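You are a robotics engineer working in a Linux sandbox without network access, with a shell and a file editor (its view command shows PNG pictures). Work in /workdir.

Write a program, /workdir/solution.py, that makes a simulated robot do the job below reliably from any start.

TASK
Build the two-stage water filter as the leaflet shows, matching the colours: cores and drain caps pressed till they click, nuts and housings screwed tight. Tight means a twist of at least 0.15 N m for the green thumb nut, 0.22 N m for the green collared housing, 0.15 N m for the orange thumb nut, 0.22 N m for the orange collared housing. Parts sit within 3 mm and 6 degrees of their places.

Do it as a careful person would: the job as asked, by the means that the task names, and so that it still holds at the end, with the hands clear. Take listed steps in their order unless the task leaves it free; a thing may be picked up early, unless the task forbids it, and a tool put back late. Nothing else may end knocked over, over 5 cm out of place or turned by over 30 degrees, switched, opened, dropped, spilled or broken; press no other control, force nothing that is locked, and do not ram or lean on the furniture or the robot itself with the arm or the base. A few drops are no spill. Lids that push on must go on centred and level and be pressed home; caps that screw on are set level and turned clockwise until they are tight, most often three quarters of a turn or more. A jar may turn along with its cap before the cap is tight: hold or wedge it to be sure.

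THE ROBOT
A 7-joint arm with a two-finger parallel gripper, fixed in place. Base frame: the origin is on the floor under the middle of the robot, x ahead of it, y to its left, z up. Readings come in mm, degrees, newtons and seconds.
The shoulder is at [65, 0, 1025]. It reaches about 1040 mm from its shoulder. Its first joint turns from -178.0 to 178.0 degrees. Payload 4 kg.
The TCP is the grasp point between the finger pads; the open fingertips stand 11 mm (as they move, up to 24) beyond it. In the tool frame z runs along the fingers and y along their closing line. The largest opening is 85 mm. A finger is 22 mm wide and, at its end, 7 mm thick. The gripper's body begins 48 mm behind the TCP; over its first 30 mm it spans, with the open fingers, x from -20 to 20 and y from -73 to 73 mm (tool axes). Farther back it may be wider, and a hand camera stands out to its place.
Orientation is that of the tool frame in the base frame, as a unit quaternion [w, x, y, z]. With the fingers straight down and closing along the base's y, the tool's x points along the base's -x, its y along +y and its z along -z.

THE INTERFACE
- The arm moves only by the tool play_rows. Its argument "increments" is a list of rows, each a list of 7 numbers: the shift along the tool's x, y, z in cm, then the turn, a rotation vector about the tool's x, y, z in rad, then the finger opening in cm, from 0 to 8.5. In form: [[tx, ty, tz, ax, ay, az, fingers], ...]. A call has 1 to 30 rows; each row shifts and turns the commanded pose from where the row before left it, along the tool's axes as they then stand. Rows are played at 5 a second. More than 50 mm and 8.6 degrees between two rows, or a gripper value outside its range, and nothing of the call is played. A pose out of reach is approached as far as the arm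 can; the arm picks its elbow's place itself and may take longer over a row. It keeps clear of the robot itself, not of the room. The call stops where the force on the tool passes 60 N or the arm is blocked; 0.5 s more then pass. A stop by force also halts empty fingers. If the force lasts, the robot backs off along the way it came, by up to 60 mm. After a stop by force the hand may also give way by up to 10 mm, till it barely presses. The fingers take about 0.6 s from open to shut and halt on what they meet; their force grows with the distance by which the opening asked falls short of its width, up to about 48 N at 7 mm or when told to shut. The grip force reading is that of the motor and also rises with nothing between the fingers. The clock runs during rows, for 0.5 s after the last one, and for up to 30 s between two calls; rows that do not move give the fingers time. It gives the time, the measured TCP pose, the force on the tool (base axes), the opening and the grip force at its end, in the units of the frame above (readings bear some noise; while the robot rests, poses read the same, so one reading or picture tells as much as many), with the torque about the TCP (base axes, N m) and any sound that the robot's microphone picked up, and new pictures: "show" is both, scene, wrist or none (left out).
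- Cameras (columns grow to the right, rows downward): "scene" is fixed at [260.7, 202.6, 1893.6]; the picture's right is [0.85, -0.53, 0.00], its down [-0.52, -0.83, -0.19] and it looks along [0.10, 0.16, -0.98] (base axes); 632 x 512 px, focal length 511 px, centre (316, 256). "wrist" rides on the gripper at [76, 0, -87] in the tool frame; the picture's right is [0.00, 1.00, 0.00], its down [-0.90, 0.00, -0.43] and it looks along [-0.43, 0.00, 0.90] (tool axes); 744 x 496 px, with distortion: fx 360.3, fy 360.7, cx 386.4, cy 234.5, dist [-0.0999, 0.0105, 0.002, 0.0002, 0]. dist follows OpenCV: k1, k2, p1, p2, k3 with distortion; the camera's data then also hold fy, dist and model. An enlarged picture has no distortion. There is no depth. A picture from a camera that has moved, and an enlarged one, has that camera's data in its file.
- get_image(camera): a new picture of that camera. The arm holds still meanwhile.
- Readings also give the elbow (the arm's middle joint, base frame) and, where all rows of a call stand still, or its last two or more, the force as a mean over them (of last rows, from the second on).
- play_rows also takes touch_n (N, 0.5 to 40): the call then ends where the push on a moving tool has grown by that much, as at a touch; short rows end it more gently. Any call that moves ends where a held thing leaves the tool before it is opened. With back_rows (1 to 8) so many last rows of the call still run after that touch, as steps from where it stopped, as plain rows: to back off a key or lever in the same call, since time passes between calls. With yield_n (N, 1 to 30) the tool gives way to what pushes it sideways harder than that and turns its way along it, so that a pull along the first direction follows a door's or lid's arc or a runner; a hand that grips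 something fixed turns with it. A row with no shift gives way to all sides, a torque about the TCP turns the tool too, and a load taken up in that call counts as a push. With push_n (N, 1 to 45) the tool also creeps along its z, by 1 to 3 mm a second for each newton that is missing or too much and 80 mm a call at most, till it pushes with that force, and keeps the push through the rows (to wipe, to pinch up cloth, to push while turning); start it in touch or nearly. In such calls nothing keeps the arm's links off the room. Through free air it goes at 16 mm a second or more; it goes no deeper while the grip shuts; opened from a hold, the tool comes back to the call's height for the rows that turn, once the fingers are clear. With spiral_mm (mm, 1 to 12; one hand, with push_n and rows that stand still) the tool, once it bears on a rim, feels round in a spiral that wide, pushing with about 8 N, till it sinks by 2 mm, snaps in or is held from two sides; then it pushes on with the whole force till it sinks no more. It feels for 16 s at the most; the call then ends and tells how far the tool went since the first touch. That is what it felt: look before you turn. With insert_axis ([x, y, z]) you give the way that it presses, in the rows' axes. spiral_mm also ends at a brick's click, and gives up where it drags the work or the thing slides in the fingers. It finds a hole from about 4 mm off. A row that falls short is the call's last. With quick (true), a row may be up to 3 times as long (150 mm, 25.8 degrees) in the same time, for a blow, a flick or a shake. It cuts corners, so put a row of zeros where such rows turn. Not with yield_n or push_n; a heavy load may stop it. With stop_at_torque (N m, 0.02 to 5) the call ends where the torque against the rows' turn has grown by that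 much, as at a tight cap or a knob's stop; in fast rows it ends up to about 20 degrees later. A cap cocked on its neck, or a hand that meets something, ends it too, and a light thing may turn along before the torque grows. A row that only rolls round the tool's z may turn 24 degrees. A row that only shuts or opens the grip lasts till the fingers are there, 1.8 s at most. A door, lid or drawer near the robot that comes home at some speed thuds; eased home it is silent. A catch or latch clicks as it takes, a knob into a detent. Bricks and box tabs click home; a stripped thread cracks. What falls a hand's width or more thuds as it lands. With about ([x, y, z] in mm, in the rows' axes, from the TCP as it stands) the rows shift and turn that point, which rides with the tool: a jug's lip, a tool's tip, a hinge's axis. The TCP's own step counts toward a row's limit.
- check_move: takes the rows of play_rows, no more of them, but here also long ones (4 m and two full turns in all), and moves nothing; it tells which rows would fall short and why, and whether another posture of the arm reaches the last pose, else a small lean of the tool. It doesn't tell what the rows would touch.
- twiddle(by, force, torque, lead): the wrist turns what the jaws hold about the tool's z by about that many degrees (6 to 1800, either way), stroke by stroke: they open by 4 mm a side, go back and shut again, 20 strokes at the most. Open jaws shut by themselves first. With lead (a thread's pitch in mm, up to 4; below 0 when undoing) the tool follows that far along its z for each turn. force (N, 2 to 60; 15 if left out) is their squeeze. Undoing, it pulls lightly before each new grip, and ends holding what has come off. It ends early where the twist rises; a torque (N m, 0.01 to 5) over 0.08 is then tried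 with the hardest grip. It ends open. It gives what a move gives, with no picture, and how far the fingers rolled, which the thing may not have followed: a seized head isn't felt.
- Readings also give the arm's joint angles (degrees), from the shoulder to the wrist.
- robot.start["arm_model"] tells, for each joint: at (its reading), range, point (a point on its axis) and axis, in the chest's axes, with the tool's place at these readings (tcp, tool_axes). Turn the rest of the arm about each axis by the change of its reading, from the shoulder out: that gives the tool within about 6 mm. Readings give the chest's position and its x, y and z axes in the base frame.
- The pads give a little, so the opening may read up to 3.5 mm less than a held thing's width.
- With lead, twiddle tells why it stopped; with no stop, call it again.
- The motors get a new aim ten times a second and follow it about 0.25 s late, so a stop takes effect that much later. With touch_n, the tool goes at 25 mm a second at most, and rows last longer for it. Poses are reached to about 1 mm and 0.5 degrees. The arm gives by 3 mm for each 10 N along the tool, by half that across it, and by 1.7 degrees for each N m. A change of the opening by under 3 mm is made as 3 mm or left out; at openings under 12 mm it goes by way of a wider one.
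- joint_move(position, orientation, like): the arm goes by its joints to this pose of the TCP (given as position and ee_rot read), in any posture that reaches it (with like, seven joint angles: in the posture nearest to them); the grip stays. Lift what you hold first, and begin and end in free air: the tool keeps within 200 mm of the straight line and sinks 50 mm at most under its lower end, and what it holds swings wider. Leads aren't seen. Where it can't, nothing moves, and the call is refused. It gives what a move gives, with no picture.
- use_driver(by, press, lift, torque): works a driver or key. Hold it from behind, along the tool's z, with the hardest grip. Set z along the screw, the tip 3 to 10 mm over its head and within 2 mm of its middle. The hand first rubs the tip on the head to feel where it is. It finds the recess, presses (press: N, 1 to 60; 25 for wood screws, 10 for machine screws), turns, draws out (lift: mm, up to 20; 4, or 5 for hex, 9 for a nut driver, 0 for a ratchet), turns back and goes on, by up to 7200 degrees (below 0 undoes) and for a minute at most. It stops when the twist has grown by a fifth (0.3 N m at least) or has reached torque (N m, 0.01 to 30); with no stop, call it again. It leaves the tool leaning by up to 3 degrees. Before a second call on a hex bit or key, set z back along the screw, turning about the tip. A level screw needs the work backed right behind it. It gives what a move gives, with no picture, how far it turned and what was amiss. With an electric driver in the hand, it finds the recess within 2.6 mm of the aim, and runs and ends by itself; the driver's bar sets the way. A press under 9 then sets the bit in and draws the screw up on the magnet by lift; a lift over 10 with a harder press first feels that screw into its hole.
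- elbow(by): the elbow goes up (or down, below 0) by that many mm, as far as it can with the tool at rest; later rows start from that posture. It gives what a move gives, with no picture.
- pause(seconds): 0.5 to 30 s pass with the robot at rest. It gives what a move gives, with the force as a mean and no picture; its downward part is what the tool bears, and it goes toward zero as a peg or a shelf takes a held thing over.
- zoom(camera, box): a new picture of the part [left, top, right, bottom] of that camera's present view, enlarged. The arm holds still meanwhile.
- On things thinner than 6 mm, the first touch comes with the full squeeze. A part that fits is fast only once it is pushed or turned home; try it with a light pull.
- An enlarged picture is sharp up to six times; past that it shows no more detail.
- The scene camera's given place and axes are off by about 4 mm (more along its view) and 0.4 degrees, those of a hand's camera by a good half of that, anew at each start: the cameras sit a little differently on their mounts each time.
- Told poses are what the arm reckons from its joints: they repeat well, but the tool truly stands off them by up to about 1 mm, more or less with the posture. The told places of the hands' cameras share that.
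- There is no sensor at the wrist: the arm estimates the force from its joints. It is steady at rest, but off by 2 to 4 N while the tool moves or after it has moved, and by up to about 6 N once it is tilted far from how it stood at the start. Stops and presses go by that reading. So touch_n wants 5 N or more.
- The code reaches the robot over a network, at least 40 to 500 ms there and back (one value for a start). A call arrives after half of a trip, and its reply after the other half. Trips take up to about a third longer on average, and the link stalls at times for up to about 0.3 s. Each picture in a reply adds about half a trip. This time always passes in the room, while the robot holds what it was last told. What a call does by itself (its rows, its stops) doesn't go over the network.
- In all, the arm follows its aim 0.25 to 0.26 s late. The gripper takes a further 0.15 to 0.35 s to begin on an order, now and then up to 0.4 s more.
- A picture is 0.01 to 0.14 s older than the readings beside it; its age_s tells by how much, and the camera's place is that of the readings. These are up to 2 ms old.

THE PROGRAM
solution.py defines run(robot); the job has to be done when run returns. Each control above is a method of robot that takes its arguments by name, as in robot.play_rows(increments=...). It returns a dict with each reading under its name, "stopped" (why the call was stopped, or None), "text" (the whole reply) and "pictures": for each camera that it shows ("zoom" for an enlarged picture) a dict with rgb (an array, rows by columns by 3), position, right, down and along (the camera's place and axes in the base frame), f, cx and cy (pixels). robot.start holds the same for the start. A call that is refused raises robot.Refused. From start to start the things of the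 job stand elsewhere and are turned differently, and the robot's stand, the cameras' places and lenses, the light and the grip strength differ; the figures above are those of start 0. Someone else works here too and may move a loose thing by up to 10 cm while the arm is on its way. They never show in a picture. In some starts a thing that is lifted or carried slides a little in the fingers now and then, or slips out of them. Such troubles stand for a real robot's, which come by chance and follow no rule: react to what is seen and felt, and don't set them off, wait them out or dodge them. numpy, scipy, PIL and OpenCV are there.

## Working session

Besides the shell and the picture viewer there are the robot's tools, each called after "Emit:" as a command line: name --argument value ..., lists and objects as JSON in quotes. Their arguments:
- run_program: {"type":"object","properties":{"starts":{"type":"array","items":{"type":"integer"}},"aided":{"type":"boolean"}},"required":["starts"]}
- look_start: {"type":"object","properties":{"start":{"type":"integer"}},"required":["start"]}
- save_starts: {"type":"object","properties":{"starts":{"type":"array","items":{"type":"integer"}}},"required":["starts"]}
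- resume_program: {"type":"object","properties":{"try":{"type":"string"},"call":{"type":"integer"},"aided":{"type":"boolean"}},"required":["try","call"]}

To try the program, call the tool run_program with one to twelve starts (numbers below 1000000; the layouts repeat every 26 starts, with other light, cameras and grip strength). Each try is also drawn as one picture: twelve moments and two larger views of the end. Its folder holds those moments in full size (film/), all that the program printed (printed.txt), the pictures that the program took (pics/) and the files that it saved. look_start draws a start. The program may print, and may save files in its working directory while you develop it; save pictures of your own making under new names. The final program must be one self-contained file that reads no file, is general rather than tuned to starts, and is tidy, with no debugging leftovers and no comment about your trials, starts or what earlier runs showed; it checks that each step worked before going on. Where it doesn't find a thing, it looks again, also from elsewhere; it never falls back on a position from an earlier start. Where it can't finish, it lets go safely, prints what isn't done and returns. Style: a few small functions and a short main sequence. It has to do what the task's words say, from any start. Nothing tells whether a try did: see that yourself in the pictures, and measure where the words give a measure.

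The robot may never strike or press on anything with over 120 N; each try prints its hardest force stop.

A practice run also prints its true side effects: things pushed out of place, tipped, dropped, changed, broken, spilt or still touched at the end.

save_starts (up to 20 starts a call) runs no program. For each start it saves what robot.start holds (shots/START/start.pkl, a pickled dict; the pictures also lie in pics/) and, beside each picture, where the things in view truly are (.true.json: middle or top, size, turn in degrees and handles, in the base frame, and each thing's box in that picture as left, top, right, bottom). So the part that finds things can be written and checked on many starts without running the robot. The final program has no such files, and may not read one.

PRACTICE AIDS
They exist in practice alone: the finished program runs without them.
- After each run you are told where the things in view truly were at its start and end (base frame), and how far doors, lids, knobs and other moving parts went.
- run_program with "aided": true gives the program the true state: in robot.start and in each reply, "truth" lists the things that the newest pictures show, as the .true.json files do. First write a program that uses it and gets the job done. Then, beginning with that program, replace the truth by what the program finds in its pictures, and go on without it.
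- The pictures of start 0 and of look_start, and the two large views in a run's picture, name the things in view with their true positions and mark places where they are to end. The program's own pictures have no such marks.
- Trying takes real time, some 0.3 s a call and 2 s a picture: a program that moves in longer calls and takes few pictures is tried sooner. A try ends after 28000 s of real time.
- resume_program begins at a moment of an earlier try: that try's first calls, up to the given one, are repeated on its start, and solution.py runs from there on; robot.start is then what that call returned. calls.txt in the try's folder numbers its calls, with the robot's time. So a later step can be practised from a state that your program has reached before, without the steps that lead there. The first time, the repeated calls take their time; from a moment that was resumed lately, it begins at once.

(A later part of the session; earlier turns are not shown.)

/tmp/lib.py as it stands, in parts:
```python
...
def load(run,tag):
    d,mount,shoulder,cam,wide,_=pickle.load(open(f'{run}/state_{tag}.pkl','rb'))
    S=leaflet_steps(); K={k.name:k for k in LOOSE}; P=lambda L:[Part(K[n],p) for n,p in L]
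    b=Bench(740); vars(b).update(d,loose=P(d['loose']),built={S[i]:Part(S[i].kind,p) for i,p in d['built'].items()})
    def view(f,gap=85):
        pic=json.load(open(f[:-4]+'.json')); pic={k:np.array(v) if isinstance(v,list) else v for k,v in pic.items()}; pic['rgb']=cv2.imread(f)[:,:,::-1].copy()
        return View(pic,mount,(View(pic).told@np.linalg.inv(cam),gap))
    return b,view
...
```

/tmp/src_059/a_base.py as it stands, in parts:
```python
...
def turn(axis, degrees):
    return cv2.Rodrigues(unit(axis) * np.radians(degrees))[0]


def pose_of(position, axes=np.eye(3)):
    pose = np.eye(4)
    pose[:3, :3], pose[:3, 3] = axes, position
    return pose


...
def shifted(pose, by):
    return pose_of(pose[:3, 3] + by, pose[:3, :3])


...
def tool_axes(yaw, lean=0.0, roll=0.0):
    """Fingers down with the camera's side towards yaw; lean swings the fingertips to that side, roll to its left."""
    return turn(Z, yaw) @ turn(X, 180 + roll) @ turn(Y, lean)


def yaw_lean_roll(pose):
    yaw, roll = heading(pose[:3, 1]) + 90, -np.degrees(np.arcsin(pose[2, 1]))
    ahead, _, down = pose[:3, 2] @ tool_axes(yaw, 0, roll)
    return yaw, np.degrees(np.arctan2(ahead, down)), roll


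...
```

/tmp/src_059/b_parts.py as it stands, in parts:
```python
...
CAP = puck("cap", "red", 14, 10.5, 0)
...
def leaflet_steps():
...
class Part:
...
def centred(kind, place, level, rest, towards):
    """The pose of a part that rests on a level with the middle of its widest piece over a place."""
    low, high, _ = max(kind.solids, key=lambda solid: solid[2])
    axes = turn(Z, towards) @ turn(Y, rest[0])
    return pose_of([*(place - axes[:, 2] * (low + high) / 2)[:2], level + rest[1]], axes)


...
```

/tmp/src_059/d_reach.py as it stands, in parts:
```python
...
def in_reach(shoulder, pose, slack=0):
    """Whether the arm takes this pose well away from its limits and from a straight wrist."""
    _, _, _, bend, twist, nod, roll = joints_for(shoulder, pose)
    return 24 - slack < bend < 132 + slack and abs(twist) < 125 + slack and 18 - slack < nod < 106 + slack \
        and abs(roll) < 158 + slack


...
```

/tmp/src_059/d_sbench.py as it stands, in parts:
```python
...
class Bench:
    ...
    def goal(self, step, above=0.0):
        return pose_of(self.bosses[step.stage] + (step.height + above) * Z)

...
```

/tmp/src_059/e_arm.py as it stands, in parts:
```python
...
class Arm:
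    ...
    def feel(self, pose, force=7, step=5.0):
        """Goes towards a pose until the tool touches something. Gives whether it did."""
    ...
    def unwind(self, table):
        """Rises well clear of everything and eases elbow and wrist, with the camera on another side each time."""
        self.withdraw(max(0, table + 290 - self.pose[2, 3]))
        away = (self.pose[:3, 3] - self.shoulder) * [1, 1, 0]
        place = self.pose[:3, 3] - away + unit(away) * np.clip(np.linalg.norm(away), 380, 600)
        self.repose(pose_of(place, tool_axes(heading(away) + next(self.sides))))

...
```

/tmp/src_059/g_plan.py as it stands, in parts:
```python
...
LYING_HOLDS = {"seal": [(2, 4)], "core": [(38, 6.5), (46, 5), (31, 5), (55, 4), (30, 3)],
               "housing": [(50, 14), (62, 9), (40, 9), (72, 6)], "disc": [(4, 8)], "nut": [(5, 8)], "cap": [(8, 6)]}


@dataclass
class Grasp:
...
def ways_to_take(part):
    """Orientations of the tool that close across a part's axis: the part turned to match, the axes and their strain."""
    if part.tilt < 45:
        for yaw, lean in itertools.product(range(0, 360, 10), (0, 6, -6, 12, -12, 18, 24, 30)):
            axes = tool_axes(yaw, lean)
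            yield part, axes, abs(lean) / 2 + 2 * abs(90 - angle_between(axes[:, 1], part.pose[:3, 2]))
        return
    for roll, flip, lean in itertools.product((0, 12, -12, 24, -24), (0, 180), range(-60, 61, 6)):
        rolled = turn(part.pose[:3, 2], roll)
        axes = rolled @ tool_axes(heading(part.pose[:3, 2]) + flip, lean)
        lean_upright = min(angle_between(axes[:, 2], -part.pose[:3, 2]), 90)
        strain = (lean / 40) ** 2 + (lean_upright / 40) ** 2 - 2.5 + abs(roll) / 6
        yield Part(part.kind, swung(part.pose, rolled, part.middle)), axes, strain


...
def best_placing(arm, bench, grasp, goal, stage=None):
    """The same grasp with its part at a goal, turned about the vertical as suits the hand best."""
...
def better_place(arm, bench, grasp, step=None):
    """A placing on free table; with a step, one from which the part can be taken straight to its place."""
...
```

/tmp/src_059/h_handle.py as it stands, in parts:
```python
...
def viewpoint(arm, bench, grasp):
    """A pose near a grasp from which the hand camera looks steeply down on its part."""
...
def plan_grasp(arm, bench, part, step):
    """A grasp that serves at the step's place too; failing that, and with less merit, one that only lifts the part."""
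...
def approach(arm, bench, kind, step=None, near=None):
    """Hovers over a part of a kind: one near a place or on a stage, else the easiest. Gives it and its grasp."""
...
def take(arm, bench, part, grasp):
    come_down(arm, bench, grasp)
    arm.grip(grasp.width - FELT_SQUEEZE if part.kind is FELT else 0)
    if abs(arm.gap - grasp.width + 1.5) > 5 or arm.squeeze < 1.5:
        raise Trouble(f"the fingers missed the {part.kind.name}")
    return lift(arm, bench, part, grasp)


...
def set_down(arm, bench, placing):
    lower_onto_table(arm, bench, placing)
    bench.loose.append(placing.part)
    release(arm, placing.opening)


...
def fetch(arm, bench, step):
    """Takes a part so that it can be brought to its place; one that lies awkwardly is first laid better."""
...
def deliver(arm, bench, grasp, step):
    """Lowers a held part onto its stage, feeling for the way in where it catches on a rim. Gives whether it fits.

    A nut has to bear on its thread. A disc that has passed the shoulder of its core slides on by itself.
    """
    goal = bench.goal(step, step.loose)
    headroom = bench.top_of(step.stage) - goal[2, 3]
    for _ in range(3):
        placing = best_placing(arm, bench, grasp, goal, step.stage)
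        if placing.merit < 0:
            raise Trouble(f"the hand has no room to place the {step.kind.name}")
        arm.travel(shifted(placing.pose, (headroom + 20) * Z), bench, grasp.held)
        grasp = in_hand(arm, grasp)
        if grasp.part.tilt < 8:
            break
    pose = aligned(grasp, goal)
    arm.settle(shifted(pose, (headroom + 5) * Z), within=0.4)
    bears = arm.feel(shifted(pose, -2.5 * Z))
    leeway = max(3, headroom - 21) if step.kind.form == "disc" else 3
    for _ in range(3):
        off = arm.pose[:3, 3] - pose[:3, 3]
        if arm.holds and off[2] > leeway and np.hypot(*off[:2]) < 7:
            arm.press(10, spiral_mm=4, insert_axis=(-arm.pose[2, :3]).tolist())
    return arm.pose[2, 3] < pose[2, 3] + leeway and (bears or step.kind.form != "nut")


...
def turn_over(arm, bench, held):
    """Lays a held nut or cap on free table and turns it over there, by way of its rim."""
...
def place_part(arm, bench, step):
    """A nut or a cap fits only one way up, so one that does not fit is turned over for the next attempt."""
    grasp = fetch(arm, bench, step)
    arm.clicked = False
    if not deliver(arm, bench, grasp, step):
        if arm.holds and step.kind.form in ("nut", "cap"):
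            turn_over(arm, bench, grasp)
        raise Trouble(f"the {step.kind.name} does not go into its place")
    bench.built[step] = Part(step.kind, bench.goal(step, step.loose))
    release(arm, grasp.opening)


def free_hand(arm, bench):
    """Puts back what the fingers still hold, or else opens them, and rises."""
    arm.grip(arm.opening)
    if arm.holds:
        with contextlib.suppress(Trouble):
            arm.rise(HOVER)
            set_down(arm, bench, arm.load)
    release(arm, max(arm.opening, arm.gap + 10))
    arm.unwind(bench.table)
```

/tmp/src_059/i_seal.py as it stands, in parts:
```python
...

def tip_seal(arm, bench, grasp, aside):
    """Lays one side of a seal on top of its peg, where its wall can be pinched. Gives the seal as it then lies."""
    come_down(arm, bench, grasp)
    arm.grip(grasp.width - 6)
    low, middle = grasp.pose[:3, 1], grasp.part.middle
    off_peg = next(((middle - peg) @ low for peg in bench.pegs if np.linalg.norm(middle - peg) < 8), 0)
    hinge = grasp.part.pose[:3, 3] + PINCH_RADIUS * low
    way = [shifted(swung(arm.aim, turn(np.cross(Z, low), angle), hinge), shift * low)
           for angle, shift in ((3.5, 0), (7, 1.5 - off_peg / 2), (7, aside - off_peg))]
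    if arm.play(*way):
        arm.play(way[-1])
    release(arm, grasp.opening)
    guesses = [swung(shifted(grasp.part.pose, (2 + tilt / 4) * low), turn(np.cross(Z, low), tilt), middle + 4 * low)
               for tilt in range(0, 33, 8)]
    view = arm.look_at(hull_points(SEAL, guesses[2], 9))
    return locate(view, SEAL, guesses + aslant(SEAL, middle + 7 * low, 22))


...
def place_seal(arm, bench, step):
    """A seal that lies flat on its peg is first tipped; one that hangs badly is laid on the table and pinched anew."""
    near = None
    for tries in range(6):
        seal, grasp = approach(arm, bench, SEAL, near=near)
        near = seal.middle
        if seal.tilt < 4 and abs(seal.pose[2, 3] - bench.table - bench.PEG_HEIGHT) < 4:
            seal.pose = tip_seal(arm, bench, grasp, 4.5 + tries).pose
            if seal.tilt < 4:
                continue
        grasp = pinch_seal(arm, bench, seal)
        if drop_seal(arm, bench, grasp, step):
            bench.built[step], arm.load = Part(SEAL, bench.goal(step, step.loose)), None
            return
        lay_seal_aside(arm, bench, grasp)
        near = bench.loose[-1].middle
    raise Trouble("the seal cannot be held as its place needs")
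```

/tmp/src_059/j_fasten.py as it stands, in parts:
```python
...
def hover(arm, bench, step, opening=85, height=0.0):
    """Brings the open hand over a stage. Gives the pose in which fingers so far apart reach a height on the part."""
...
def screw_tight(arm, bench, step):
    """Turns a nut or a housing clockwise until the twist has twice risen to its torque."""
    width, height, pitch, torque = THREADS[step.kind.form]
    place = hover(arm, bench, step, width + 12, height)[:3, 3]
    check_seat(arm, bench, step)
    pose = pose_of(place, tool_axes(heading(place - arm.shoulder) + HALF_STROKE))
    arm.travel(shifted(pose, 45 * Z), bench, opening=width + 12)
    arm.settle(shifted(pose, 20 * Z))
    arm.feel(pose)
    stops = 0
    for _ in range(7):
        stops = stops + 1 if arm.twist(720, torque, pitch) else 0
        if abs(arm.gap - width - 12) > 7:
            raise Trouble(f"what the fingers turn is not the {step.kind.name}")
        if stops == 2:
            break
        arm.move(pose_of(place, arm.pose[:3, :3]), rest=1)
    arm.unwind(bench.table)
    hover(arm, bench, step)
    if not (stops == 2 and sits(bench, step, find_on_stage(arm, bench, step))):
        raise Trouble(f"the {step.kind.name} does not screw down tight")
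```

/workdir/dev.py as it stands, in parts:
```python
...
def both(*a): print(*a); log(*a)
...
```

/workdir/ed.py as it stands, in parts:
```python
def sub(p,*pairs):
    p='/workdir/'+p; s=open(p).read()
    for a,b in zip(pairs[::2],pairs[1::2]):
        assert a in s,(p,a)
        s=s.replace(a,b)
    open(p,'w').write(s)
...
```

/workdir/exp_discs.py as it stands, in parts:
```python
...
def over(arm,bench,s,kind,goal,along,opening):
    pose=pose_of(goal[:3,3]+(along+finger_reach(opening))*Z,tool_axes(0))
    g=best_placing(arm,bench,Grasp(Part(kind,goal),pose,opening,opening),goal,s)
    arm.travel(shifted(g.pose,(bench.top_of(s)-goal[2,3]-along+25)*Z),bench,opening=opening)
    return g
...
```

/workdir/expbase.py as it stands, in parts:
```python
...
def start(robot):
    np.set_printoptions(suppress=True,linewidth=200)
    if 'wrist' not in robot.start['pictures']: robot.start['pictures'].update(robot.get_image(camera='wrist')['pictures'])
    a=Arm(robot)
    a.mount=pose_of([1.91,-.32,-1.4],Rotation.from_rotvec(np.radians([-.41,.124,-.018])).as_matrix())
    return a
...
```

View /tmp/m.png

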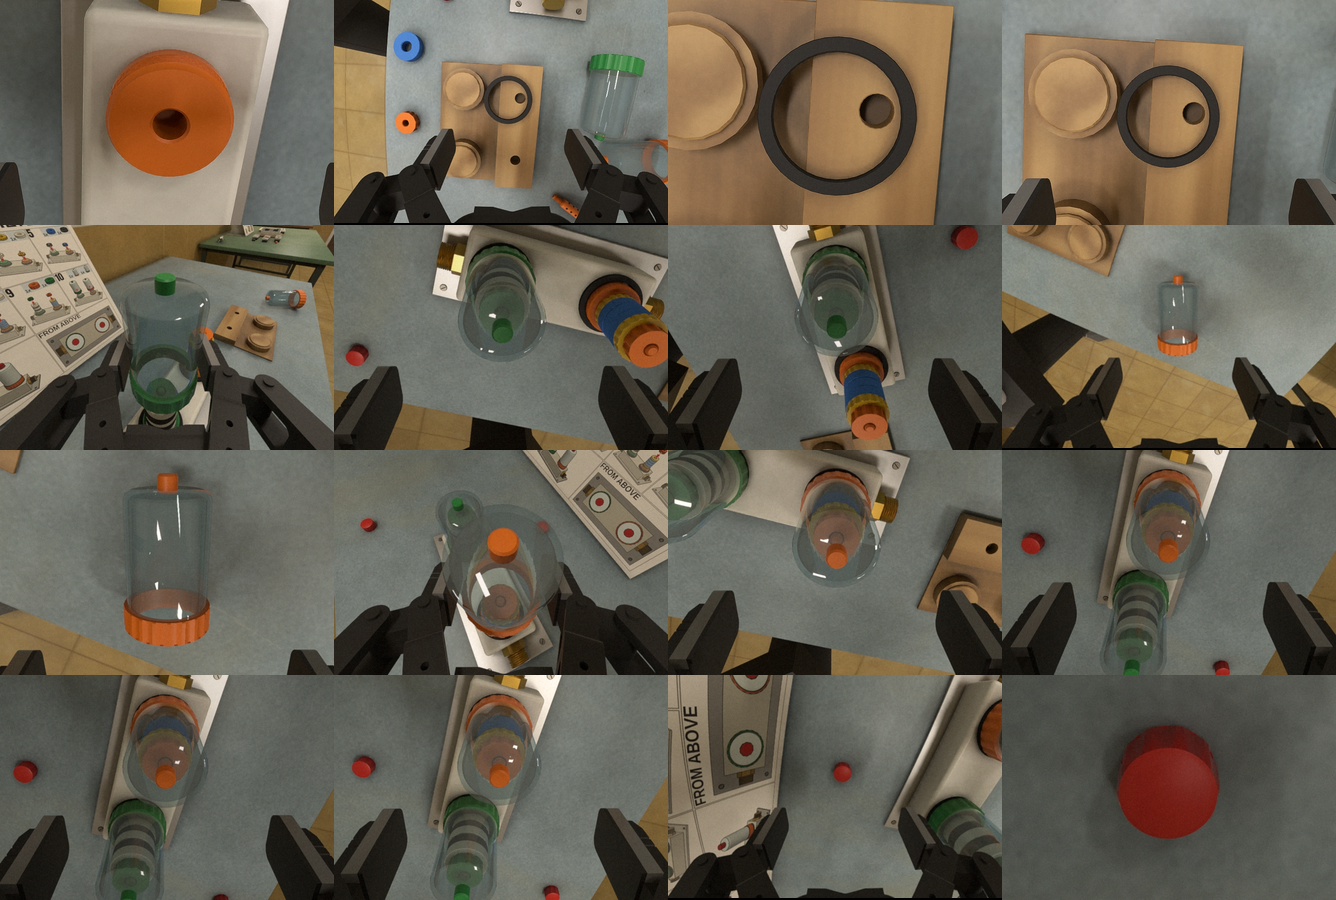

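```bash
cd /workdir && ls shots | tr '\n' ' '; cat /tmp/lib.py | head -30
```

```text
0 1 10 11 12 2 3 4 5 6 7 8 9 import glob,pickle,time,sys
for f in sorted(glob.glob('/workdir/src/*.py')): exec(open(f).read())
np.set_printoptions(suppress=True,linewidth=220,precision=1)
import json
def load(run,tag):
    d,mount,shoulder,cam,wide,_=pickle.load(open(f'{run}/state_{tag}.pkl','rb'))
    S=leaflet_steps(); K={k.name:k for k in LOOSE}; P=lambda L:[Part(K[n],p) for n,p in L]
    b=Bench(740); vars(b).update(d,loose=P(d['loose']),built={S[i]:Part(S[i].kind,p) for i,p in d['built'].items()})
    def view(f,gap=85):
        pic=json.load(open(f[:-4]+'.json')); pic={k:np.array(v) if isinstance(v,list) else v for k,v in pic.items()}; pic['rgb']=cv2.imread(f)[:,:,::-1].copy()
        return View(pic,mount,(View(pic).told@np.linalg.inv(cam),gap))
    return b,view
import re
def fits(run):
    """(number, kind, position, context, gap, file) for the fits after the survey"""
    L=open(run+'/log.txt').read().split('\n'); out=[]; ctx=''; gap=85; K={k.name:k for k in LOOSE}
    for l in L:
        m=re.search(r' gap ([\d.]+)',l)
        if m: gap=float(m[1])
        if l.startswith(' > '): ctx=l.split()[1]
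        if l.startswith(' < deliver') or l.startswith(' < in_hand'): ctx='after'
        m=re.match(r'\s+fit (\d+) (\w+ \w+) \[([^\]]*)\].*share ([\d.]+)',l)
        if m and m[2] in K: out.append([int(m[1]),K[m[2]],np.array(m[3].split(),float),ctx,gap,float(m[4])])
    Fs=sorted(glob.glob(run+'/pics/*zoom.png'),key=lambda f:int(f.split('/')[-1].split('_')[0]))
    return [o+[f] for o,f in zip(out[::-1],Fs[::-1])][::-1]
def checks(run):
    """the zoom pictures of sits calls: (fit number, step index, ctx, gap, result, file)"""
    L=open(run+'/log.txt').read().split('\n'); out=[]; ctx=''; gap=85; k=-1; rep=0; step=-1
    Fs=sorted(glob.glob(run+'/pics/*zoom.png'),key=lambda f:int(f.split('/')[-1].split('_')[0]))
    for i,l in enumerate(L):
```

Emit:
save_starts --starts '[13,14,15,16,17,18,19,20,21,22,23,24]'

```text
shots/13: start.pkl, pics/000_scene.true.json, pics/000_wrist.true.json
shots/14: start.pkl, pics/000_scene.true.json, pics/000_wrist.true.json
shots/15: start.pkl, pics/000_scene.true.json, pics/000_wrist.true.json
shots/16: start.pkl, pics/000_scene.true.json, pics/000_wrist.true.json
shots/17: start.pkl, pics/000_scene.true.json, pics/000_wrist.true.json
shots/18: start.pkl, pics/000_scene.true.json, pics/000_wrist.true.json
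shots/19: start.pkl, pics/000_scene.true.json, pics/000_wrist.true.json
shots/20: start.pkl, pics/000_scene.true.json, pics/000_wrist.true.json
shots/21: start.pkl, pics/000_scene.true.json, pics/000_wrist.true.json
shots/22: start.pkl, pics/000_scene.true.json, pics/000_wrist.true.json
shots/23: start.pkl, pics/000_scene.true.json, pics/000_wrist.true.json
shots/24: start.pkl, pics/000_scene.true.json, pics/000_wrist.true.json
```

```bash
cd /workdir && cat > /tmp/rng.py <<'E'
exec(open('/tmp/lib.py').read())
rows={}
for s in range(25):
    st=pickle.load(open(f'shots/{s}/start.pkl','rb'))
    axis,pa=st['arm_model']['point'][:2]; sh=np.add(st['chest position'],[*axis[:2],pa[2]])
    T=json.load(open(f'shots/{s}/pics/000_scene.true.json'))
    T=T if isinstance(T,list) else T.get('things',T)
    if s==0: print(T[0], len(T))
    far=[]
    for t in T:
        c=t.get('centre') or t.get('middle') or t.get('top')
        if c is None: continue
        d=np.hypot(*(np.array(c)-sh)[:2]); k=t['name'].split()[-1]
        rows.setdefault(k,[]).append((round(d),s)); far.append(round(d))
    print(s,sh,len(T),min(far),max(far))
for k,v in rows.items(): v.sort(); print(k,v[:2],v[-4:])
E
python3 /tmp/rng.py
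```

```text
{'name': 'housing seal', 'centre': [605.0, 243.0, 760.0], 'size': [58.0, 57.0, 4.0], 'yaw': -39.0, 'tilt': 0, 'foot_top_z': [758.0, 762.0], 'box': [425, 249, 451, 274]} 16
0 [  59.9    0.1 1024.9] 16 436 791
1 [  59.9    0.  1024.8] 16 336 706
2 [  60.2   -0.1 1024.8] 16 424 744
3 [  59.9    0.  1024.9] 16 396 760
4 [  59.8    0.2 1024.9] 16 354 735
5 [  59.9    0.  1024.8] 16 290 848
6 [  59.9    0.  1024.7] 16 398 785
7 [  59.8    0.  1024.9] 16 354 814
8 [  59.9    0.3 1024.7] 16 495 804
9 [  60.1   -0.2 1024.8] 16 406 822
10 [  60.1    0.  1024.9] 16 337 818
11 [  60.     0.2 1024.7] 16 462 800
12 [  60.1   -0.1 1024.8] 16 396 749
13 [  59.8    0.2 1024.8] 16 351 806
14 [  60.1    0.  1024.8] 16 419 884
15 [  60.1   -0.1 1024.8] 16 416 847
16 [  60.     0.2 1024.8] 16 434 801
17 [  59.9    0.  1024.7] 16 458 840
18 [  60.    0. 1025.] 16 337 741
19 [  59.9    0.1 1024.9] 16 375 779
20 [  60.    -0.1 1024.8] 16 355 897
21 [  60.1   -0.2 1024.9] 16 395 831
22 [  60.     0.  1024.9] 16 400 824
23 [  59.9   -0.1 1024.9] 16 325 829
24 [  60.1    0.2 1024.8] 16 434 767
seal [(394, 5), (408, 5)] [(629, 3), (644, 0), (678, 12), (682, 12)]
pad [(337, 10), (383, 18)] [(800, 11), (804, 8), (806, 13), (884, 14)]
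disc [(406, 1), (425, 6)] [(829, 23), (847, 15), (848, 5), (897, 20)]
ring [(325, 23), (336, 1)] [(777, 19), (795, 7), (818, 10), (831, 21)]
tube [(345, 23), (351, 13)] [(736, 8), (741, 20), (773, 22), (779, 19)]
nut [(290, 5), (354, 7)] [(675, 0), (705, 15), (746, 9), (801, 16)]
housing [(342, 10), (351, 5)] [(767, 24), (773, 6), (824, 22), (840, 17)]
cap [(337, 18), (363, 20)] [(717, 24), (718, 5), (742, 15), (791, 0)]
```

```bash
cd /workdir && cat > /tmp/env.py <<'E'
exec(open('/tmp/lib.py').read())
from multiprocessing import Pool
b,_=load('runs/057_start138','02')
class A: pass
arm=A(); arm.shoulder=np.array([60,0,1025.]); arm.pose=pose_of([400,450,900],tool_axes(50))
S=leaflet_steps(); b.loose=[]; b.stand=[]; b.leaflet=[]
def test(a):
    i,d,o=a; step=S[i]; kind=step.kind
    b.built={s:Part(s.kind,b.goal(s)) for s in S[:i]}
    az=80; place=arm.shoulder+d*turn(Z,az)[:,0]
    part=Part(kind,centred(kind,place,740,kind.rests[0],az+o)); b.loose=[part]
    g=plan_grasp(arm,b,part,step)
    if g.part is None: return 'X'
    direct=best_placing(arm,b,g,b.goal(step),step.stage).merit>0.5
    v=viewpoint(arm,b,g); ok=in_reach(arm.shoulder,v,8)
    if not direct:
        b.loose=[]
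        try: better_place(arm,b,g,step)
        except Trouble: return 'P'
    return ('d' if direct else 'r')+('' if ok else '?')+'%d'%round(yaw_lean_roll(g.pose)[1])
with Pool(8) as p:
    D=(270,300,340,780,820,860,890,920,950)
    for i in (4,13,14,18):
        print(S[i].kind.name,dict(zip(D,p.map(test,[(i,d,0) for d in D]))),flush=True)
    for i in (3,17):
        for d in D: print(S[i].kind.name,d,p.map(test,[(i,d,o) for o in range(0,181,15)]),flush=True)
E
nproc; time python3 /tmp/env.py
```

```text
2
white disc {270: 'd-12', 300: 'd-6', 340: 'd0', 780: 'd12', 820: 'd24', 860: 'd30', 890: 'X', 920: 'X', 950: 'X'}
yellow disc {270: 'd-12', 300: 'd-6', 340: 'd0', 780: 'd12', 820: 'd24', 860: 'd30', 890: 'X', 920: 'X', 950: 'X'}
green nut {270: 'd-12', 300: 'd-6', 340: 'd0', 780: 'd12', 820: 'd24', 860: 'd30', 890: 'X', 920: 'X', 950: 'X'}
red cap {270: 'd-12', 300: 'd-6', 340: 'd0', 780: 'd12', 820: 'd24', 860: 'd30', 890: 'X', 920: 'X', 950: 'X'}
orange core 270 ['d-42', 'd-42', 'd-42', 'd-42', 'd-42', 'd-42', 'd-42', 'd-42', 'r6', 'r-6', 'r-18', 'r-18', 'r-18']
orange core 300 ['d-42', 'd-42', 'd-42', 'd-42', 'd-42', 'd-42', 'd-42', 'd-42', 'd30', 'r-12', 'r-12', 'r-12', 'r-12']
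orange core 340 ['d-42', 'd-42', 'd-42', 'd-42', 'd-42', 'd-42', 'd-42', 'd-42', 'd30', 'd-24', 'r-6', 'r-6', 'r-6']
orange core 780 ['r24', 'r24', 'r24', 'r24', 'r-1', 'r-6', 'r6', 'd30', 'd42', 'd42', 'd42', 'd30', 'd24']
orange core 820 ['r24', 'r30', 'r30', 'r11', 'r5', 'r-5', 'r-5', 'r1', 'd30', 'd42', 'd42', 'd48', 'd30']
orange core 860 ['r30', 'r30', 'r30', 'r-36', 'r17', 'X', 'X', 'r13', 'r13', 'd42', 'd42', 'd54', 'd36']
orange core 890 ['r36', 'r42', 'r-36', 'r48', 'X', 'X', 'X', 'X', 'r25', 'd54', 'd42', 'd42', 'd36']
orange core 920 ['r42', 'P', 'r54', 'X', 'X', 'X', 'X', 'X', 'X', 'd48', 'd48', 'd42', 'd42']
orange core 950 ['X', 'r54', 'X', 'X', 'X', 'X', 'X', 'X', 'X', 'X', 'd54', 'd42', 'd42']
orange housing 270 ['d-42', 'd-42', 'd-42', 'd-42', 'd-42', 'd-42', 'd-42', 'd-42', 'd42', 'd18', 'r-18', 'r-18', 'r-18']
orange housing 300 ['d-42', 'd-42', 'd-42', 'd-42', 'd-42', 'd-42', 'd24', 'd-42', 'd36', 'd36', 'd12', 'r-12', 'r-12']
orange housing 340 ['d-42', 'd-42', 'd-42', 'd-42', 'd-42', 'd-42', 'd30', 'd30', 'd42', 'd18', 'd24', 'd-12', 'r-6']
orange housing 780 ['r24', 'r24', 'r24', 'r30', 'r36', 'd-18', 'd36', 'd42', 'd42', 'd36', 'd36', 'd30', 'd24']
orange housing 820 ['r30', 'r30', 'r36', 'r42', 'r30', 'r-6', 'd18', 'd42', 'd36', 'd36', 'd36', 'd36', 'd30']
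orange housing 860 ['r36', 'r42', 'r42', 'r42', 'r24', 'X', 'X', 'd30', 'd42', 'd36', 'd36', 'd36', 'd30']
orange housing 890 ['r48', 'r48', 'r54', 'r36', 'X', 'X', 'X', 'X', 'd42', 'd54', 'd36', 'd36', 'd36']
orange housing 920 ['r48', 'r60', 'r48', 'r54', 'X', 'X', 'X', 'X', 'd42', 'd48', 'd42', 'd36', 'd36']
orange housing 950 ['X', 'X', 'P', 'X', 'X', 'X', 'X', 'X', 'X', 'd36', 'd54', 'd42', 'd42']
real	1m6.967s
user	2m5.595s
sys	0m2.330s
```

```bash
cd /workdir && python3 - <<'E'
from ed import *
sub('src/g_plan.py','(0, 6, -6, 12, -12, 18, 24, 30))','range(-18, 55, 6))',
    '(0, 12, -12, 24, -24), (0, 180)','(0, 12, -12, 24, -24, 35, -35), (0, 180)')
sub('src/i_seal.py','''        if seal.tilt < 4 and abs(seal.pose[2, 3] - bench.table - bench.PEG_HEIGHT) < 4:
            seal.pose = tip_seal(arm, bench, grasp, 4.5 + tries).pose
''','''        peg = next((peg for peg in bench.pegs if np.linalg.norm(seal.middle - peg) < 15), None)
        if peg is not None and seal.tilt < 4:
            seal.pose = tip_seal(arm, bench, grasp, peg, 4.5 + tries).pose
''','def tip_seal(arm, bench, grasp, aside):','def tip_seal(arm, bench, grasp, peg, aside):',
'''    off_peg = next(((middle - peg) @ low for peg in bench.pegs if np.linalg.norm(middle - peg) < 8), 0)
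''','''    off_peg = (middle - peg) @ low
''')
sub('src/h_handle.py','''    A nut has to bear on its thread. A disc that has passed''','''    A disc that has passed''',
'''    bears = arm.feel(shifted(pose, -2.5 * Z))''','''    arm.feel(shifted(pose, -2.5 * Z))''',
''' + leeway and (bears or step.kind.form != "nut")''',''' + leeway''',
'''"""A nut or a cap fits only one way up, so one that does not fit is turned over for the next attempt."""''',
'''"""A cap fits only one way up, so one that does not fit is turned over for the next attempt."""''',
'''step.kind.form in ("nut", "cap"):''','''step.kind is CAP:''')
sub('src/j_fasten.py','''    """Turns a nut or a housing clockwise until the twist has twice risen to its torque."""
''','''    """Turns a nut or a housing clockwise until the twist has twice risen to its torque.

    A nut takes its thread only one way up, so one that never catches is lifted off and turned over.
    """
''','''    arm.unwind(bench.table)
    hover(arm, bench, step)
    if not (stops''','''    arm.unwind(bench.table)
    if not stops and step.kind.form == "nut":
        nut = Part(step.kind, bench.goal(step))
        bench.loose.append(nut)
        turn_over(arm, bench, take(arm, bench, nut, Grasp(nut, pose, width, width + 12, merit=0)))
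    hover(arm, bench, step)
    if not (stops''')
E
awk 'length>120{print FILENAME": "FNR}' src/*.py; sed -i 's/Pool(8)/Pool(2)/' /tmp/env.py; time python3 /tmp/env.py
```

```text
white disc {270: 'd-12', 300: 'd-6', 340: 'd0', 780: 'd12', 820: 'd24', 860: 'd30', 890: 'd36', 920: 'd42', 950: 'd48'}
yellow disc {270: 'd-12', 300: 'd-6', 340: 'd0', 780: 'd12', 820: 'd24', 860: 'd30', 890: 'd36', 920: 'd42', 950: 'd48'}
green nut {270: 'd-12', 300: 'd-6', 340: 'd0', 780: 'd12', 820: 'd24', 860: 'd30', 890: 'd36', 920: 'd42', 950: 'd48'}
red cap {270: 'd-12', 300: 'd-6', 340: 'd0', 780: 'd12', 820: 'd24', 860: 'd30', 890: 'd36', 920: 'd42', 950: 'd48'}
orange core 270 ['d-42', 'd-42', 'd-42', 'd-42', 'd-42', 'd-42', 'd-42', 'd-42', 'r6', 'r-6', 'r-18', 'r-18', 'r-18']
orange core 300 ['d-42', 'd-42', 'd-42', 'd-42', 'd-42', 'd-42', 'd-42', 'd-42', 'd30', 'r-12', 'r-12', 'r-12', 'r-12']
orange core 340 ['d-42', 'd-42', 'd-42', 'd-42', 'd-42', 'd-42', 'd-42', 'd-42', 'd30', 'd-24', 'r-6', 'r-6', 'r-6']
orange core 780 ['r24', 'r24', 'r24', 'r24', 'r-1', 'r-6', 'r6', 'd30', 'd42', 'd42', 'd42', 'd30', 'd24']
orange core 820 ['r24', 'r30', 'r3', 'r11', 'r5', 'r-5', 'r-5', 'r1', 'd30', 'd42', 'd42', 'd48', 'd30']
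orange core 860 ['r30', 'r30', 'r30', 'r9', 'r3', 'r3', 'r3', 'r13', 'r13', 'd42', 'd42', 'd54', 'd36']
orange core 890 ['r36', 'r42', 'r-36', 'r48', 'r9', 'r3', 'r3', 'r3', 'r25', 'd54', 'd42', 'd42', 'd36']
orange core 920 ['r42', 'P', 'r54', 'X', 'X', 'X', 'X', 'X', 'X', 'd48', 'd48', 'd42', 'd42']
orange core 950 ['X', 'r54', 'X', 'X', 'X', 'X', 'X', 'X', 'X', 'X', 'd54', 'd42', 'd42']
orange housing 270 ['d-42', 'd-42', 'd-42', 'd-42', 'd-42', 'd-42', 'd-42', 'd-42', 'd42', 'd18', 'd18', 'r-18', 'r-18']
orange housing 300 ['d-42', 'd-42', 'd-42', 'd-42', 'd-42', 'd-42', 'd24', 'd-42', 'd36', 'd36', 'd12', 'd12', 'r-12']
orange housing 340 ['d-42', 'd-42', 'd-42', 'd-42', 'd-42', 'd-42', 'd30', 'd30', 'd42', 'd18', 'd24', 'd18', 'r-6']
orange housing 780 ['r24', 'r24', 'r24', 'r30', 'd-12', 'd-18', 'd36', 'd42', 'd42', 'd36', 'd36', 'd30', 'd24']
orange housing 820 ['r30', 'r30', 'r36', 'r42', 'r30', 'd-18', 'd18', 'd42', 'd36', 'd36', 'd36', 'd36', 'd30']
orange housing 860 ['r36', 'r42', 'r42', 'r42', 'r24', 'r6', 'd18', 'd30', 'd42', 'd36', 'd36', 'd36', 'd30']
orange housing 890 ['r48', 'r48', 'r54', 'r36', 'r18', 'r-6', 'd12', 'd18', 'd42', 'd54', 'd36', 'd36', 'd36']
orange housing 920 ['r48', 'r60', 'r48', 'r54', 'X', 'X', 'X', 'd18', 'd18', 'd48', 'd42', 'd36', 'd36']
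orange housing 950 ['X', 'X', 'P', 'X', 'X', 'X', 'X', 'X', 'X', 'd36', 'd54', 'd42', 'd42']
real	1m15.121s
user	2m16.850s
sys	0m1.708s
```

```bash
cd /workdir && python3 - <<'E'
from ed import *
sub('src/g_plan.py','''    for roll, flip, lean in itertools.product((0, 12, -12, 24, -24, 35, -35), (0, 180), range(-60, 61, 6)):
''','''    for roll, flip, lean in itertools.product(ROLL_STRAINS, (0, 180), range(-60, 61, 6)):
''','''- 2.5 + abs(roll) / 6''','''- 2.5 + ROLL_STRAINS[roll]''','''"nut": [(5, 8)], "cap": [(8, 6)]}
''','''"nut": [(5, 8)], "cap": [(8, 6)]}
ROLL_STRAINS = {0: 0, 12: 2, -12: 2, 24: 4, -24: 4, 35: 50, -35: 50}
''')
E
cat > exp.py <<'E'
COUNT=2
_ds=do_step
def do_step(arm,bench,step):
    i=leaflet_steps().index(step)
    if i==15:
        turn_over(arm,bench,fetch(arm,bench,step))
    if i==16:
        for k in list(ROLL_STRAINS): ROLL_STRAINS[k]=0 if abs(k)==35 else 200
        part,grasp=approach(arm,bench,step.kind)
        both('roll',yaw_lean_roll(grasp.pose),grasp.merit)
        grasp=take(arm,bench,part,grasp)
        ROLL_STRAINS.update({0: 0, 12: 2, -12: 2, 24: 4, -24: 4, 35: 50, -35: 50})
        set_down(arm,bench,better_place(arm,bench,grasp,step))
    _ds(arm,bench,step)
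E
python3 build.py exp.py runs/057_start138/state_15.pkl; time python3 /tmp/env.py | tail -18
```

```text
resume at call 406
orange core 270 ['d-42', 'd-42', 'd-42', 'd-42', 'd-42', 'd-42', 'd-42', 'd-42', 'r6', 'r-6', 'r-18', 'r-18', 'r-18']
orange core 300 ['d-42', 'd-42', 'd-42', 'd-42', 'd-42', 'd-42', 'd-42', 'd-42', 'd30', 'r-12', 'r-12', 'r-12', 'r-12']
orange core 340 ['d-42', 'd-42', 'd-42', 'd-42', 'd-42', 'd-42', 'd-42', 'd-42', 'd30', 'd-24', 'r-6', 'r-6', 'r-6']
orange core 780 ['r24', 'r24', 'r24', 'r24', 'r-1', 'r-6', 'r6', 'd30', 'd42', 'd42', 'd42', 'd30', 'd24']
orange core 820 ['r24', 'r30', 'r3', 'r11', 'r5', 'r-5', 'r-5', 'r1', 'd30', 'd42', 'd42', 'd48', 'd30']
orange core 860 ['r30', 'r30', 'r30', 'r9', 'r3', 'r3', 'r3', 'r13', 'r13', 'd42', 'd42', 'd54', 'd36']
orange core 890 ['r36', 'r42', 'r-36', 'r48', 'r9', 'r3', 'r3', 'r3', 'r25', 'd54', 'd42', 'd42', 'd36']
orange core 920 ['r42', 'P', 'r54', 'X', 'X', 'X', 'X', 'X', 'X', 'd48', 'd48', 'd42', 'd42']
orange core 950 ['X', 'r54', 'X', 'X', 'X', 'X', 'X', 'X', 'X', 'X', 'd54', 'd42', 'd42']
orange housing 270 ['d-42', 'd-42', 'd-42', 'd-42', 'd-42', 'd-42', 'd-42', 'd-42', 'd42', 'd18', 'r-18', 'r-18', 'r-18']
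orange housing 300 ['d-42', 'd-42', 'd-42', 'd-42', 'd-42', 'd-42', 'd24', 'd-42', 'd36', 'd36', 'd12', 'r-12', 'r-12']
orange housing 340 ['d-42', 'd-42', 'd-42', 'd-42', 'd-42', 'd-42', 'd30', 'd30', 'd42', 'd18', 'd24', 'd-12', 'r-6']
orange housing 780 ['r24', 'r24', 'r24', 'r30', 'r36', 'd-18', 'd36', 'd42', 'd42', 'd36', 'd36', 'd30', 'd24']
orange housing 820 ['r30', 'r30', 'r36', 'r42', 'r30', 'r-6', 'd18', 'd42', 'd36', 'd36', 'd36', 'd36', 'd30']
orange housing 860 ['r36', 'r42', 'r42', 'r42', 'r24', 'r6', 'd18', 'd30', 'd42', 'd36', 'd36', 'd36', 'd30']
orange housing 890 ['r48', 'r48', 'r54', 'r36', 'r18', 'r-6', 'd12', 'd18', 'd42', 'd54', 'd36', 'd36', 'd36']
orange housing 920 ['r48', 'r60', 'r48', 'r54', 'X', 'X', 'X', 'd18', 'd42', 'd48', 'd42', 'd36', 'd36']
orange housing 950 ['X', 'X', 'P', 'X', 'X', 'X', 'X', 'X', 'X', 'd36', 'd54', 'd42', 'd42']
real	1m19.062s
user	2m24.826s
sys	0m2.130s
```

Emit:
resume_program --try "057_start138" --call 406

```text
start 138: the program ran to its end; ended at 2028 s after 199 calls; force stops 0; side effects: none; picture: runs/062_start138/film.png
truly, at the start (base frame, mm): housing seal middle [506.0, 331.0, 760.0], turned -44.0 degrees; white felt pad middle [295.0, 769.0, 745.0], turned 134.0 degrees; black carbon disc middle [409.0, 351.0, 745.0], turned -178.0 degrees; white felt pad middle [126.0, 657.0, 745.0], turned 162.0 degrees; black carbon disc middle [208.0, 552.0, 745.0], turned 168.0 degrees; white felt pad middle [325.0, 657.0, 745.0], turned -30.0 degrees; housing seal middle [571.0, 266.0, 760.0], turned -44.0 degrees; yellow strainer disc middle [291.0, 585.0, 744.0], turned 96.0 degrees; blue softener ring middle [428.0, 616.0, 746.0], turned -78.0 degrees; blue softener ring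 middle [358.0, 709.0, 746.0], turned 37.0 degrees; blue softener ring middle [194.0, 719.0, 746.0], turned 1.0 degrees; yellow strainer disc middle [45.0, 629.0, 744.0], turned 97.0 degrees; green core tube middle [640.0, 453.0, 752.0], turned 108.0 degrees; green thumb nut middle [170.0, 596.0, 745.0], turned -50.0 degrees; green collared housing middle [607.0, 123.0, 768.0], turned 109.0 degrees; red drain cap middle [233.0, 497.0, 747.0], turned -109.0 degrees
truly, at the end (base frame, mm): housing seal middle [376.0, 522.0, 786.0], turned -48.0 degrees; white felt pad middle [377.0, 523.0, 848.0], turned 134.0 degrees; black carbon disc middle [376.0, 523.0, 838.0], turned -178.0 degrees; white felt pad middle [376.0, 522.0, 808.0], turned 161.0 degrees; black carbon disc middle [376.0, 523.0, 818.0], turned 167.0 degrees; white felt pad middle [377.0, 523.0, 828.0], turned -28.0 degrees; housing seal middle [451.0, 448.0, 786.0], turned -43.0 degrees; yellow strainer disc middle [451.0, 446.0, 849.0], turned -27.0 degrees; blue softener ring middle [450.0, 447.0, 817.0], turned -79.0 degrees; blue softener ring middle [451.0, 447.0, 839.0], turned 30.0 degrees; blue softener ring middle [451.0, 446.0, 828.0], turned -2.0 degrees; yellow strainer disc middle [451.0, 448.0, 807.0], turned 96.0 degrees; green core tube middle [376.0, 522.0, 827.0], turned -109.0 degrees; green thumb nut middle [376.0, 522.0, 858.0], turned 159.0 degrees; green collared housing middle [376.0, 522.0, 837.0], turned -110.0 degrees; red drain cap middle [233.0, 497.0, 747.0], turned -109.0 degrees
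Trouble with the orange nut of the orange stage: the orange nut does not screw down tight.
roll (np.float64(-69.58214721907265), np.float64(-11.471762395279569), np.float64(34.96492066871129)) 4.700125007203445
```

```bash
cd /workdir; W=140 ./L 062 "## step 15" | grep -v " p[0-9]* t \| loc \| fit \|^ *$" | cut -c1-140 | head -130
```

```text
## step 15 the orange nut of the orange stage
 > approach orange nut
 < approach merit 5.8 ylr [60. 0. -0.] held [-0. -0. 25.] cpu 1.8
 > take
 445 p10 {'touch_n': 8} t 1028.7 [128.9, 571.3, 764.8] gap 40.7 0.1 
 447 p6 {'touch_n': 20} t 1032.0 [128.4, 571.5, 790.8] gap 29.3 45.8 
 < take merit 5.8 ylr [59.7 -0.1 -0.1] held [-0.1 -0.5 25.2] cpu 0.0
 > deliver
 > in_hand
 < in_hand merit 5.8 ylr [59.7 0.1 -0.1] held [ 0.1 1.3 25.2] cpu 0.2
 453 p3 {'touch_n': 7} t 1041.3 [450.7, 446.9, 889.8] gap 28.9 46.2 row 3: TOUCH 
 454 p9 {'push_n': 10, 'spiral_mm': 4} t 1044.5 [450.0, 445.9, 878.1] gap 28.9 46.1 row 9: it sank and bears again, or is held from two side
 | row 9: it sank and bears again, or is held from two sides
 stage [-0.4 -0.3 1.4] tilt 0.5 1.00
 464 p4 {'touch_n': 7} t 1060.2 [451.6, 445.9, 879.1] gap 42.6 0.0 
 465 twid 0 {'by': 720, 'torque': 0.45, 'lead': 1.25} t 1110.1 [451.2, 447.5, 879.0] gap 44.5 0.2 
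 | fingers rolled: 720.0 | strokes: 5
 467 twid 0 {'by': 720, 'torque': 0.45, 'lead': 1.25} t 1169.8 [450.9, 447.5, 878.8] gap 44.5 0.1 
 | fingers rolled: 720.0 | strokes: 5
 469 twid 0 {'by': 720, 'torque': 0.45, 'lead': 1.25} t 1230.2 [450.6, 446.9, 880.4] gap 44.1 0.2 
 | fingers rolled: 720.0 | strokes: 5
 471 twid 0 {'by': 720, 'torque': 0.45, 'lead': 1.25} t 1290.9 [451.3, 446.3, 881.2] gap 43.7 0.1 
 | fingers rolled: 720.0 | strokes: 5
 473 twid 0 {'by': 720, 'torque': 0.45, 'lead': 1.25} t 1350.6 [451.5, 446.3, 881.9] gap 42.9 0.2 
 | fingers rolled: 720.0 | strokes: 5
 475 twid 0 {'by': 720, 'torque': 0.45, 'lead': 1.25} t 1411.6 [451.6, 446.9, 882.7] gap 43.7 0.1 
 | fingers rolled: 720.0 | strokes: 5
 477 twid 0 {'by': 720, 'torque': 0.45, 'lead': 1.25} t 1472.2 [450.9, 446.7, 883.5] gap 43.3 0.1 
 | fingers rolled: 720.0 | strokes: 5
 480 join 0 t 1481.5 [451.9, 445.7, 1030.0] gap 43.3 0.1 
 > take
 484 p10 {'touch_n': 8} t 1489.9 [452.1, 446.0, 879.8] gap 43.3 0.0 
 486 p6 {'touch_n': 20} t 1493.2 [451.9, 446.4, 905.1] gap 29.6 45.9 
 < take merit 0.0 ylr [120.9 -0.2 -0.1] held [-0.4 -0.5 28.1] cpu 0.0
 > turn_over
 > set_down
 489 p11 {'touch_n': 6} t 1501.8 [127.4, 571.4, 767.1] gap 29.6 45.8 
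 > approach orange nut
 < approach merit 5.5 ylr [170. -0. -0.] held [-0. 0. 25.] cpu 1.9
 > take
 499 p10 {'touch_n': 8} t 1523.6 [117.0, 570.6, 765.0] gap 43.7 0.0 
 501 p6 {'touch_n': 20} t 1526.8 [116.8, 570.8, 790.6] gap 30.0 46.0 
 < take merit 0.0 ylr [-0.2 45.2 0.1] held [-10.7 -0.1 25.6] cpu 0.1
 > set_down
 503 p11 {'touch_n': 6} t 1535.6 [147.2, 570.7, 764.4] gap 30.0 46.1 
 > take
 508 p10 {'touch_n': 8} t 1548.0 [107.2, 569.9, 764.6] gap 43.7 0.0 
 510 p6 {'touch_n': 20} t 1551.5 [107.2, 570.0, 789.9] gap 30.0 45.8 
 < take merit 0.0 ylr [-0.3 45. -0.1] held [ 3.6 -0.5 17.4] cpu 0.1
 > set_down
 512 p11 {'touch_n': 6} t 1560.3 [138.1, 570.2, 765.6] gap 30.0 45.9 
 > free_hand
 520 join 0 t 1576.7 [451.1, 444.4, 1029.8] gap 85.1 0.1 
 > take_stock
 stage None
 > approach orange nut
 < approach merit 6.0 ylr [90. 0. -0.] held [ 0. 0. 25.] cpu 1.9
 > take
 527 p10 {'touch_n': 8} t 1590.7 [129.2, 567.8, 765.1] gap 40.3 0.1 
 529 p6 {'touch_n': 20} t 1594.0 [129.1, 567.8, 790.1] gap 28.5 46.2 
 < take merit 6.0 ylr [90.3 -0. -0.2] held [ 0.7 -0.4 25. ] cpu 0.0
 > deliver
 > in_hand
 < in_hand merit 6.0 ylr [90.3 -0. -0.2] held [ 0.5 0.9 24.9] cpu 0.2
 534 p3 {'touch_n': 7} t 1602.2 [450.9, 444.3, 885.2] gap 28.5 45.5 row 3: TOUCH 
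 stage [-0.1 -0.2 9.2] tilt 1.0 1.00
 544 p4 {'touch_n': 7} t 1617.0 [452.1, 445.3, 879.8] gap 42.2 0.0 
 545 twid 0 {'by': 720, 'torque': 0.45, 'lead': 1.25} t 1666.9 [450.1, 446.4, 877.5] gap 43.3 0.1 
 | fingers rolled: 720.0 | strokes: 5
 547 twid 0 {'by': 720, 'torque': 0.45, 'lead': 1.25} t 1726.6 [450.8, 447.5, 877.5] gap 42.6 0.1 
 | fingers rolled: 720.0 | strokes: 5
 549 twid 0 {'by': 720, 'torque': 0.45, 'lead': 1.25} t 1787.2 [451.1, 447.1, 876.7] gap 42.6 0.1 
 | fingers rolled: 720.0 | strokes: 5
 551 twid 0 {'by': 720, 'torque': 0.45, 'lead': 1.25} t 1801.7 [451.4, 445.5, 879.9] gap 42.6 0.1 the twist at the wrist rose to the torque 
 | fingers rolled: 17.0 | strokes: 2 | stopped: the twist at the wrist rose to the torque asked for
 553 twid 0 {'by': 720, 'torque': 0.45, 'lead': 1.25} t 1814.9 [451.3, 445.4, 880.2] gap 42.6 0.0 the twist at the wrist rose to the torque 
 | fingers rolled: 1.0 | strokes: 2 | stopped: the twist at the wrist rose to the torque asked for
 555 join 0 t 1822.0 [450.5, 445.4, 1031.2] gap 42.6 0.1 
 stage [-0.5 -0.1 1.4] tilt 0.4 1.00
 > approach green housing
 < approach merit 4.7 ylr [-69.6 -11.5 35. ] held [48.4 -0. 4.3] cpu 2.5
roll (np.float64(-69.58214721907265), np.float64(-11.471762395279569), np.float64(34.96492066871129)) 4.700125007203445
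 > take
 563 p10 {'touch_n': 8} t 1839.2 [598.6, 116.7, 781.1] gap 64.2 0.1 
 565 p6 {'touch_n': 20} t 1843.2 [598.7, 116.8, 805.1] gap 52.8 45.0 
 < take merit 4.7 ylr [-70. -11.4 35.2] held [48.6 -0.7 5. ] cpu 0.0
 > set_down
 567 p20 {'touch_n': 6} t 1854.6 [135.1, 564.1, 780.7] gap 52.8 45.1 
== saved 16 call 569 t 1857.5
## step 16 the green housing of the green stage
 > approach green housing
 < approach merit 5.6 ylr [30.7 42. -0. ] held [38.5 0. 38.3] cpu 2.8
 > take
 577 p10 {'touch_n': 8} t 1876.0 [64.8, 686.8, 771.9] gap 64.2 0.1 
 579 p6 {'touch_n': 20} t 1880.0 [64.7, 687.2, 797.0] gap 53.2 45.4 
 < take merit 5.6 ylr [30.9 42. -0.2] held [38.2 -0.4 38.3] cpu 0.0
 > deliver
 > in_hand
 < in_hand merit 5.6 ylr [-19.6 -50.2 0.1] held [39.5 1.2 38. ] cpu 0.3
 587 p16 {'touch_n': 7} t 1896.7 [380.6, 520.3, 848.7] gap 53.2 45.9 row 16: TOUCH 
 stage [-0.3 -0.3 7.1] tilt 0.4 0.95
 596 p5 {'touch_n': 7} t 1913.6 [376.4, 521.2, 871.3] gap 65.0 0.0 
 597 twid 0 {'by': 720, 'torque': 0.55, 'lead': 2.0} t 1964.6 [376.4, 521.5, 868.8] gap 65.7 0.1 
 | fingers rolled: 720.0 | strokes: 5
 599 twid 0 {'by': 720, 'torque': 0.55, 'lead': 2.0} t 2005.5 [375.3, 522.2, 870.3] gap 66.5 0.0 the twist at the wrist rose to the torque a
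 | fingers rolled: 340.0 | strokes: 4 | stopped: the twist at the wrist rose to the torque asked for
 601 twid 0 {'by': 720, 'torque': 0.55, 'lead': 2.0} t 2018.1 [376.4, 521.9, 871.9] gap 66.5 0.0 the twist at the wrist rose to the torque a
 | fingers rolled: 0.0 | strokes: 2 | stopped: the twist at the wrist rose to the torque asked for
 603 join 0 t 2023.8 [371.1, 512.7, 1030.3] gap 66.5 0.1 
 stage [ 0.4 -0.5 0.5] tilt 0.4 0.97
```

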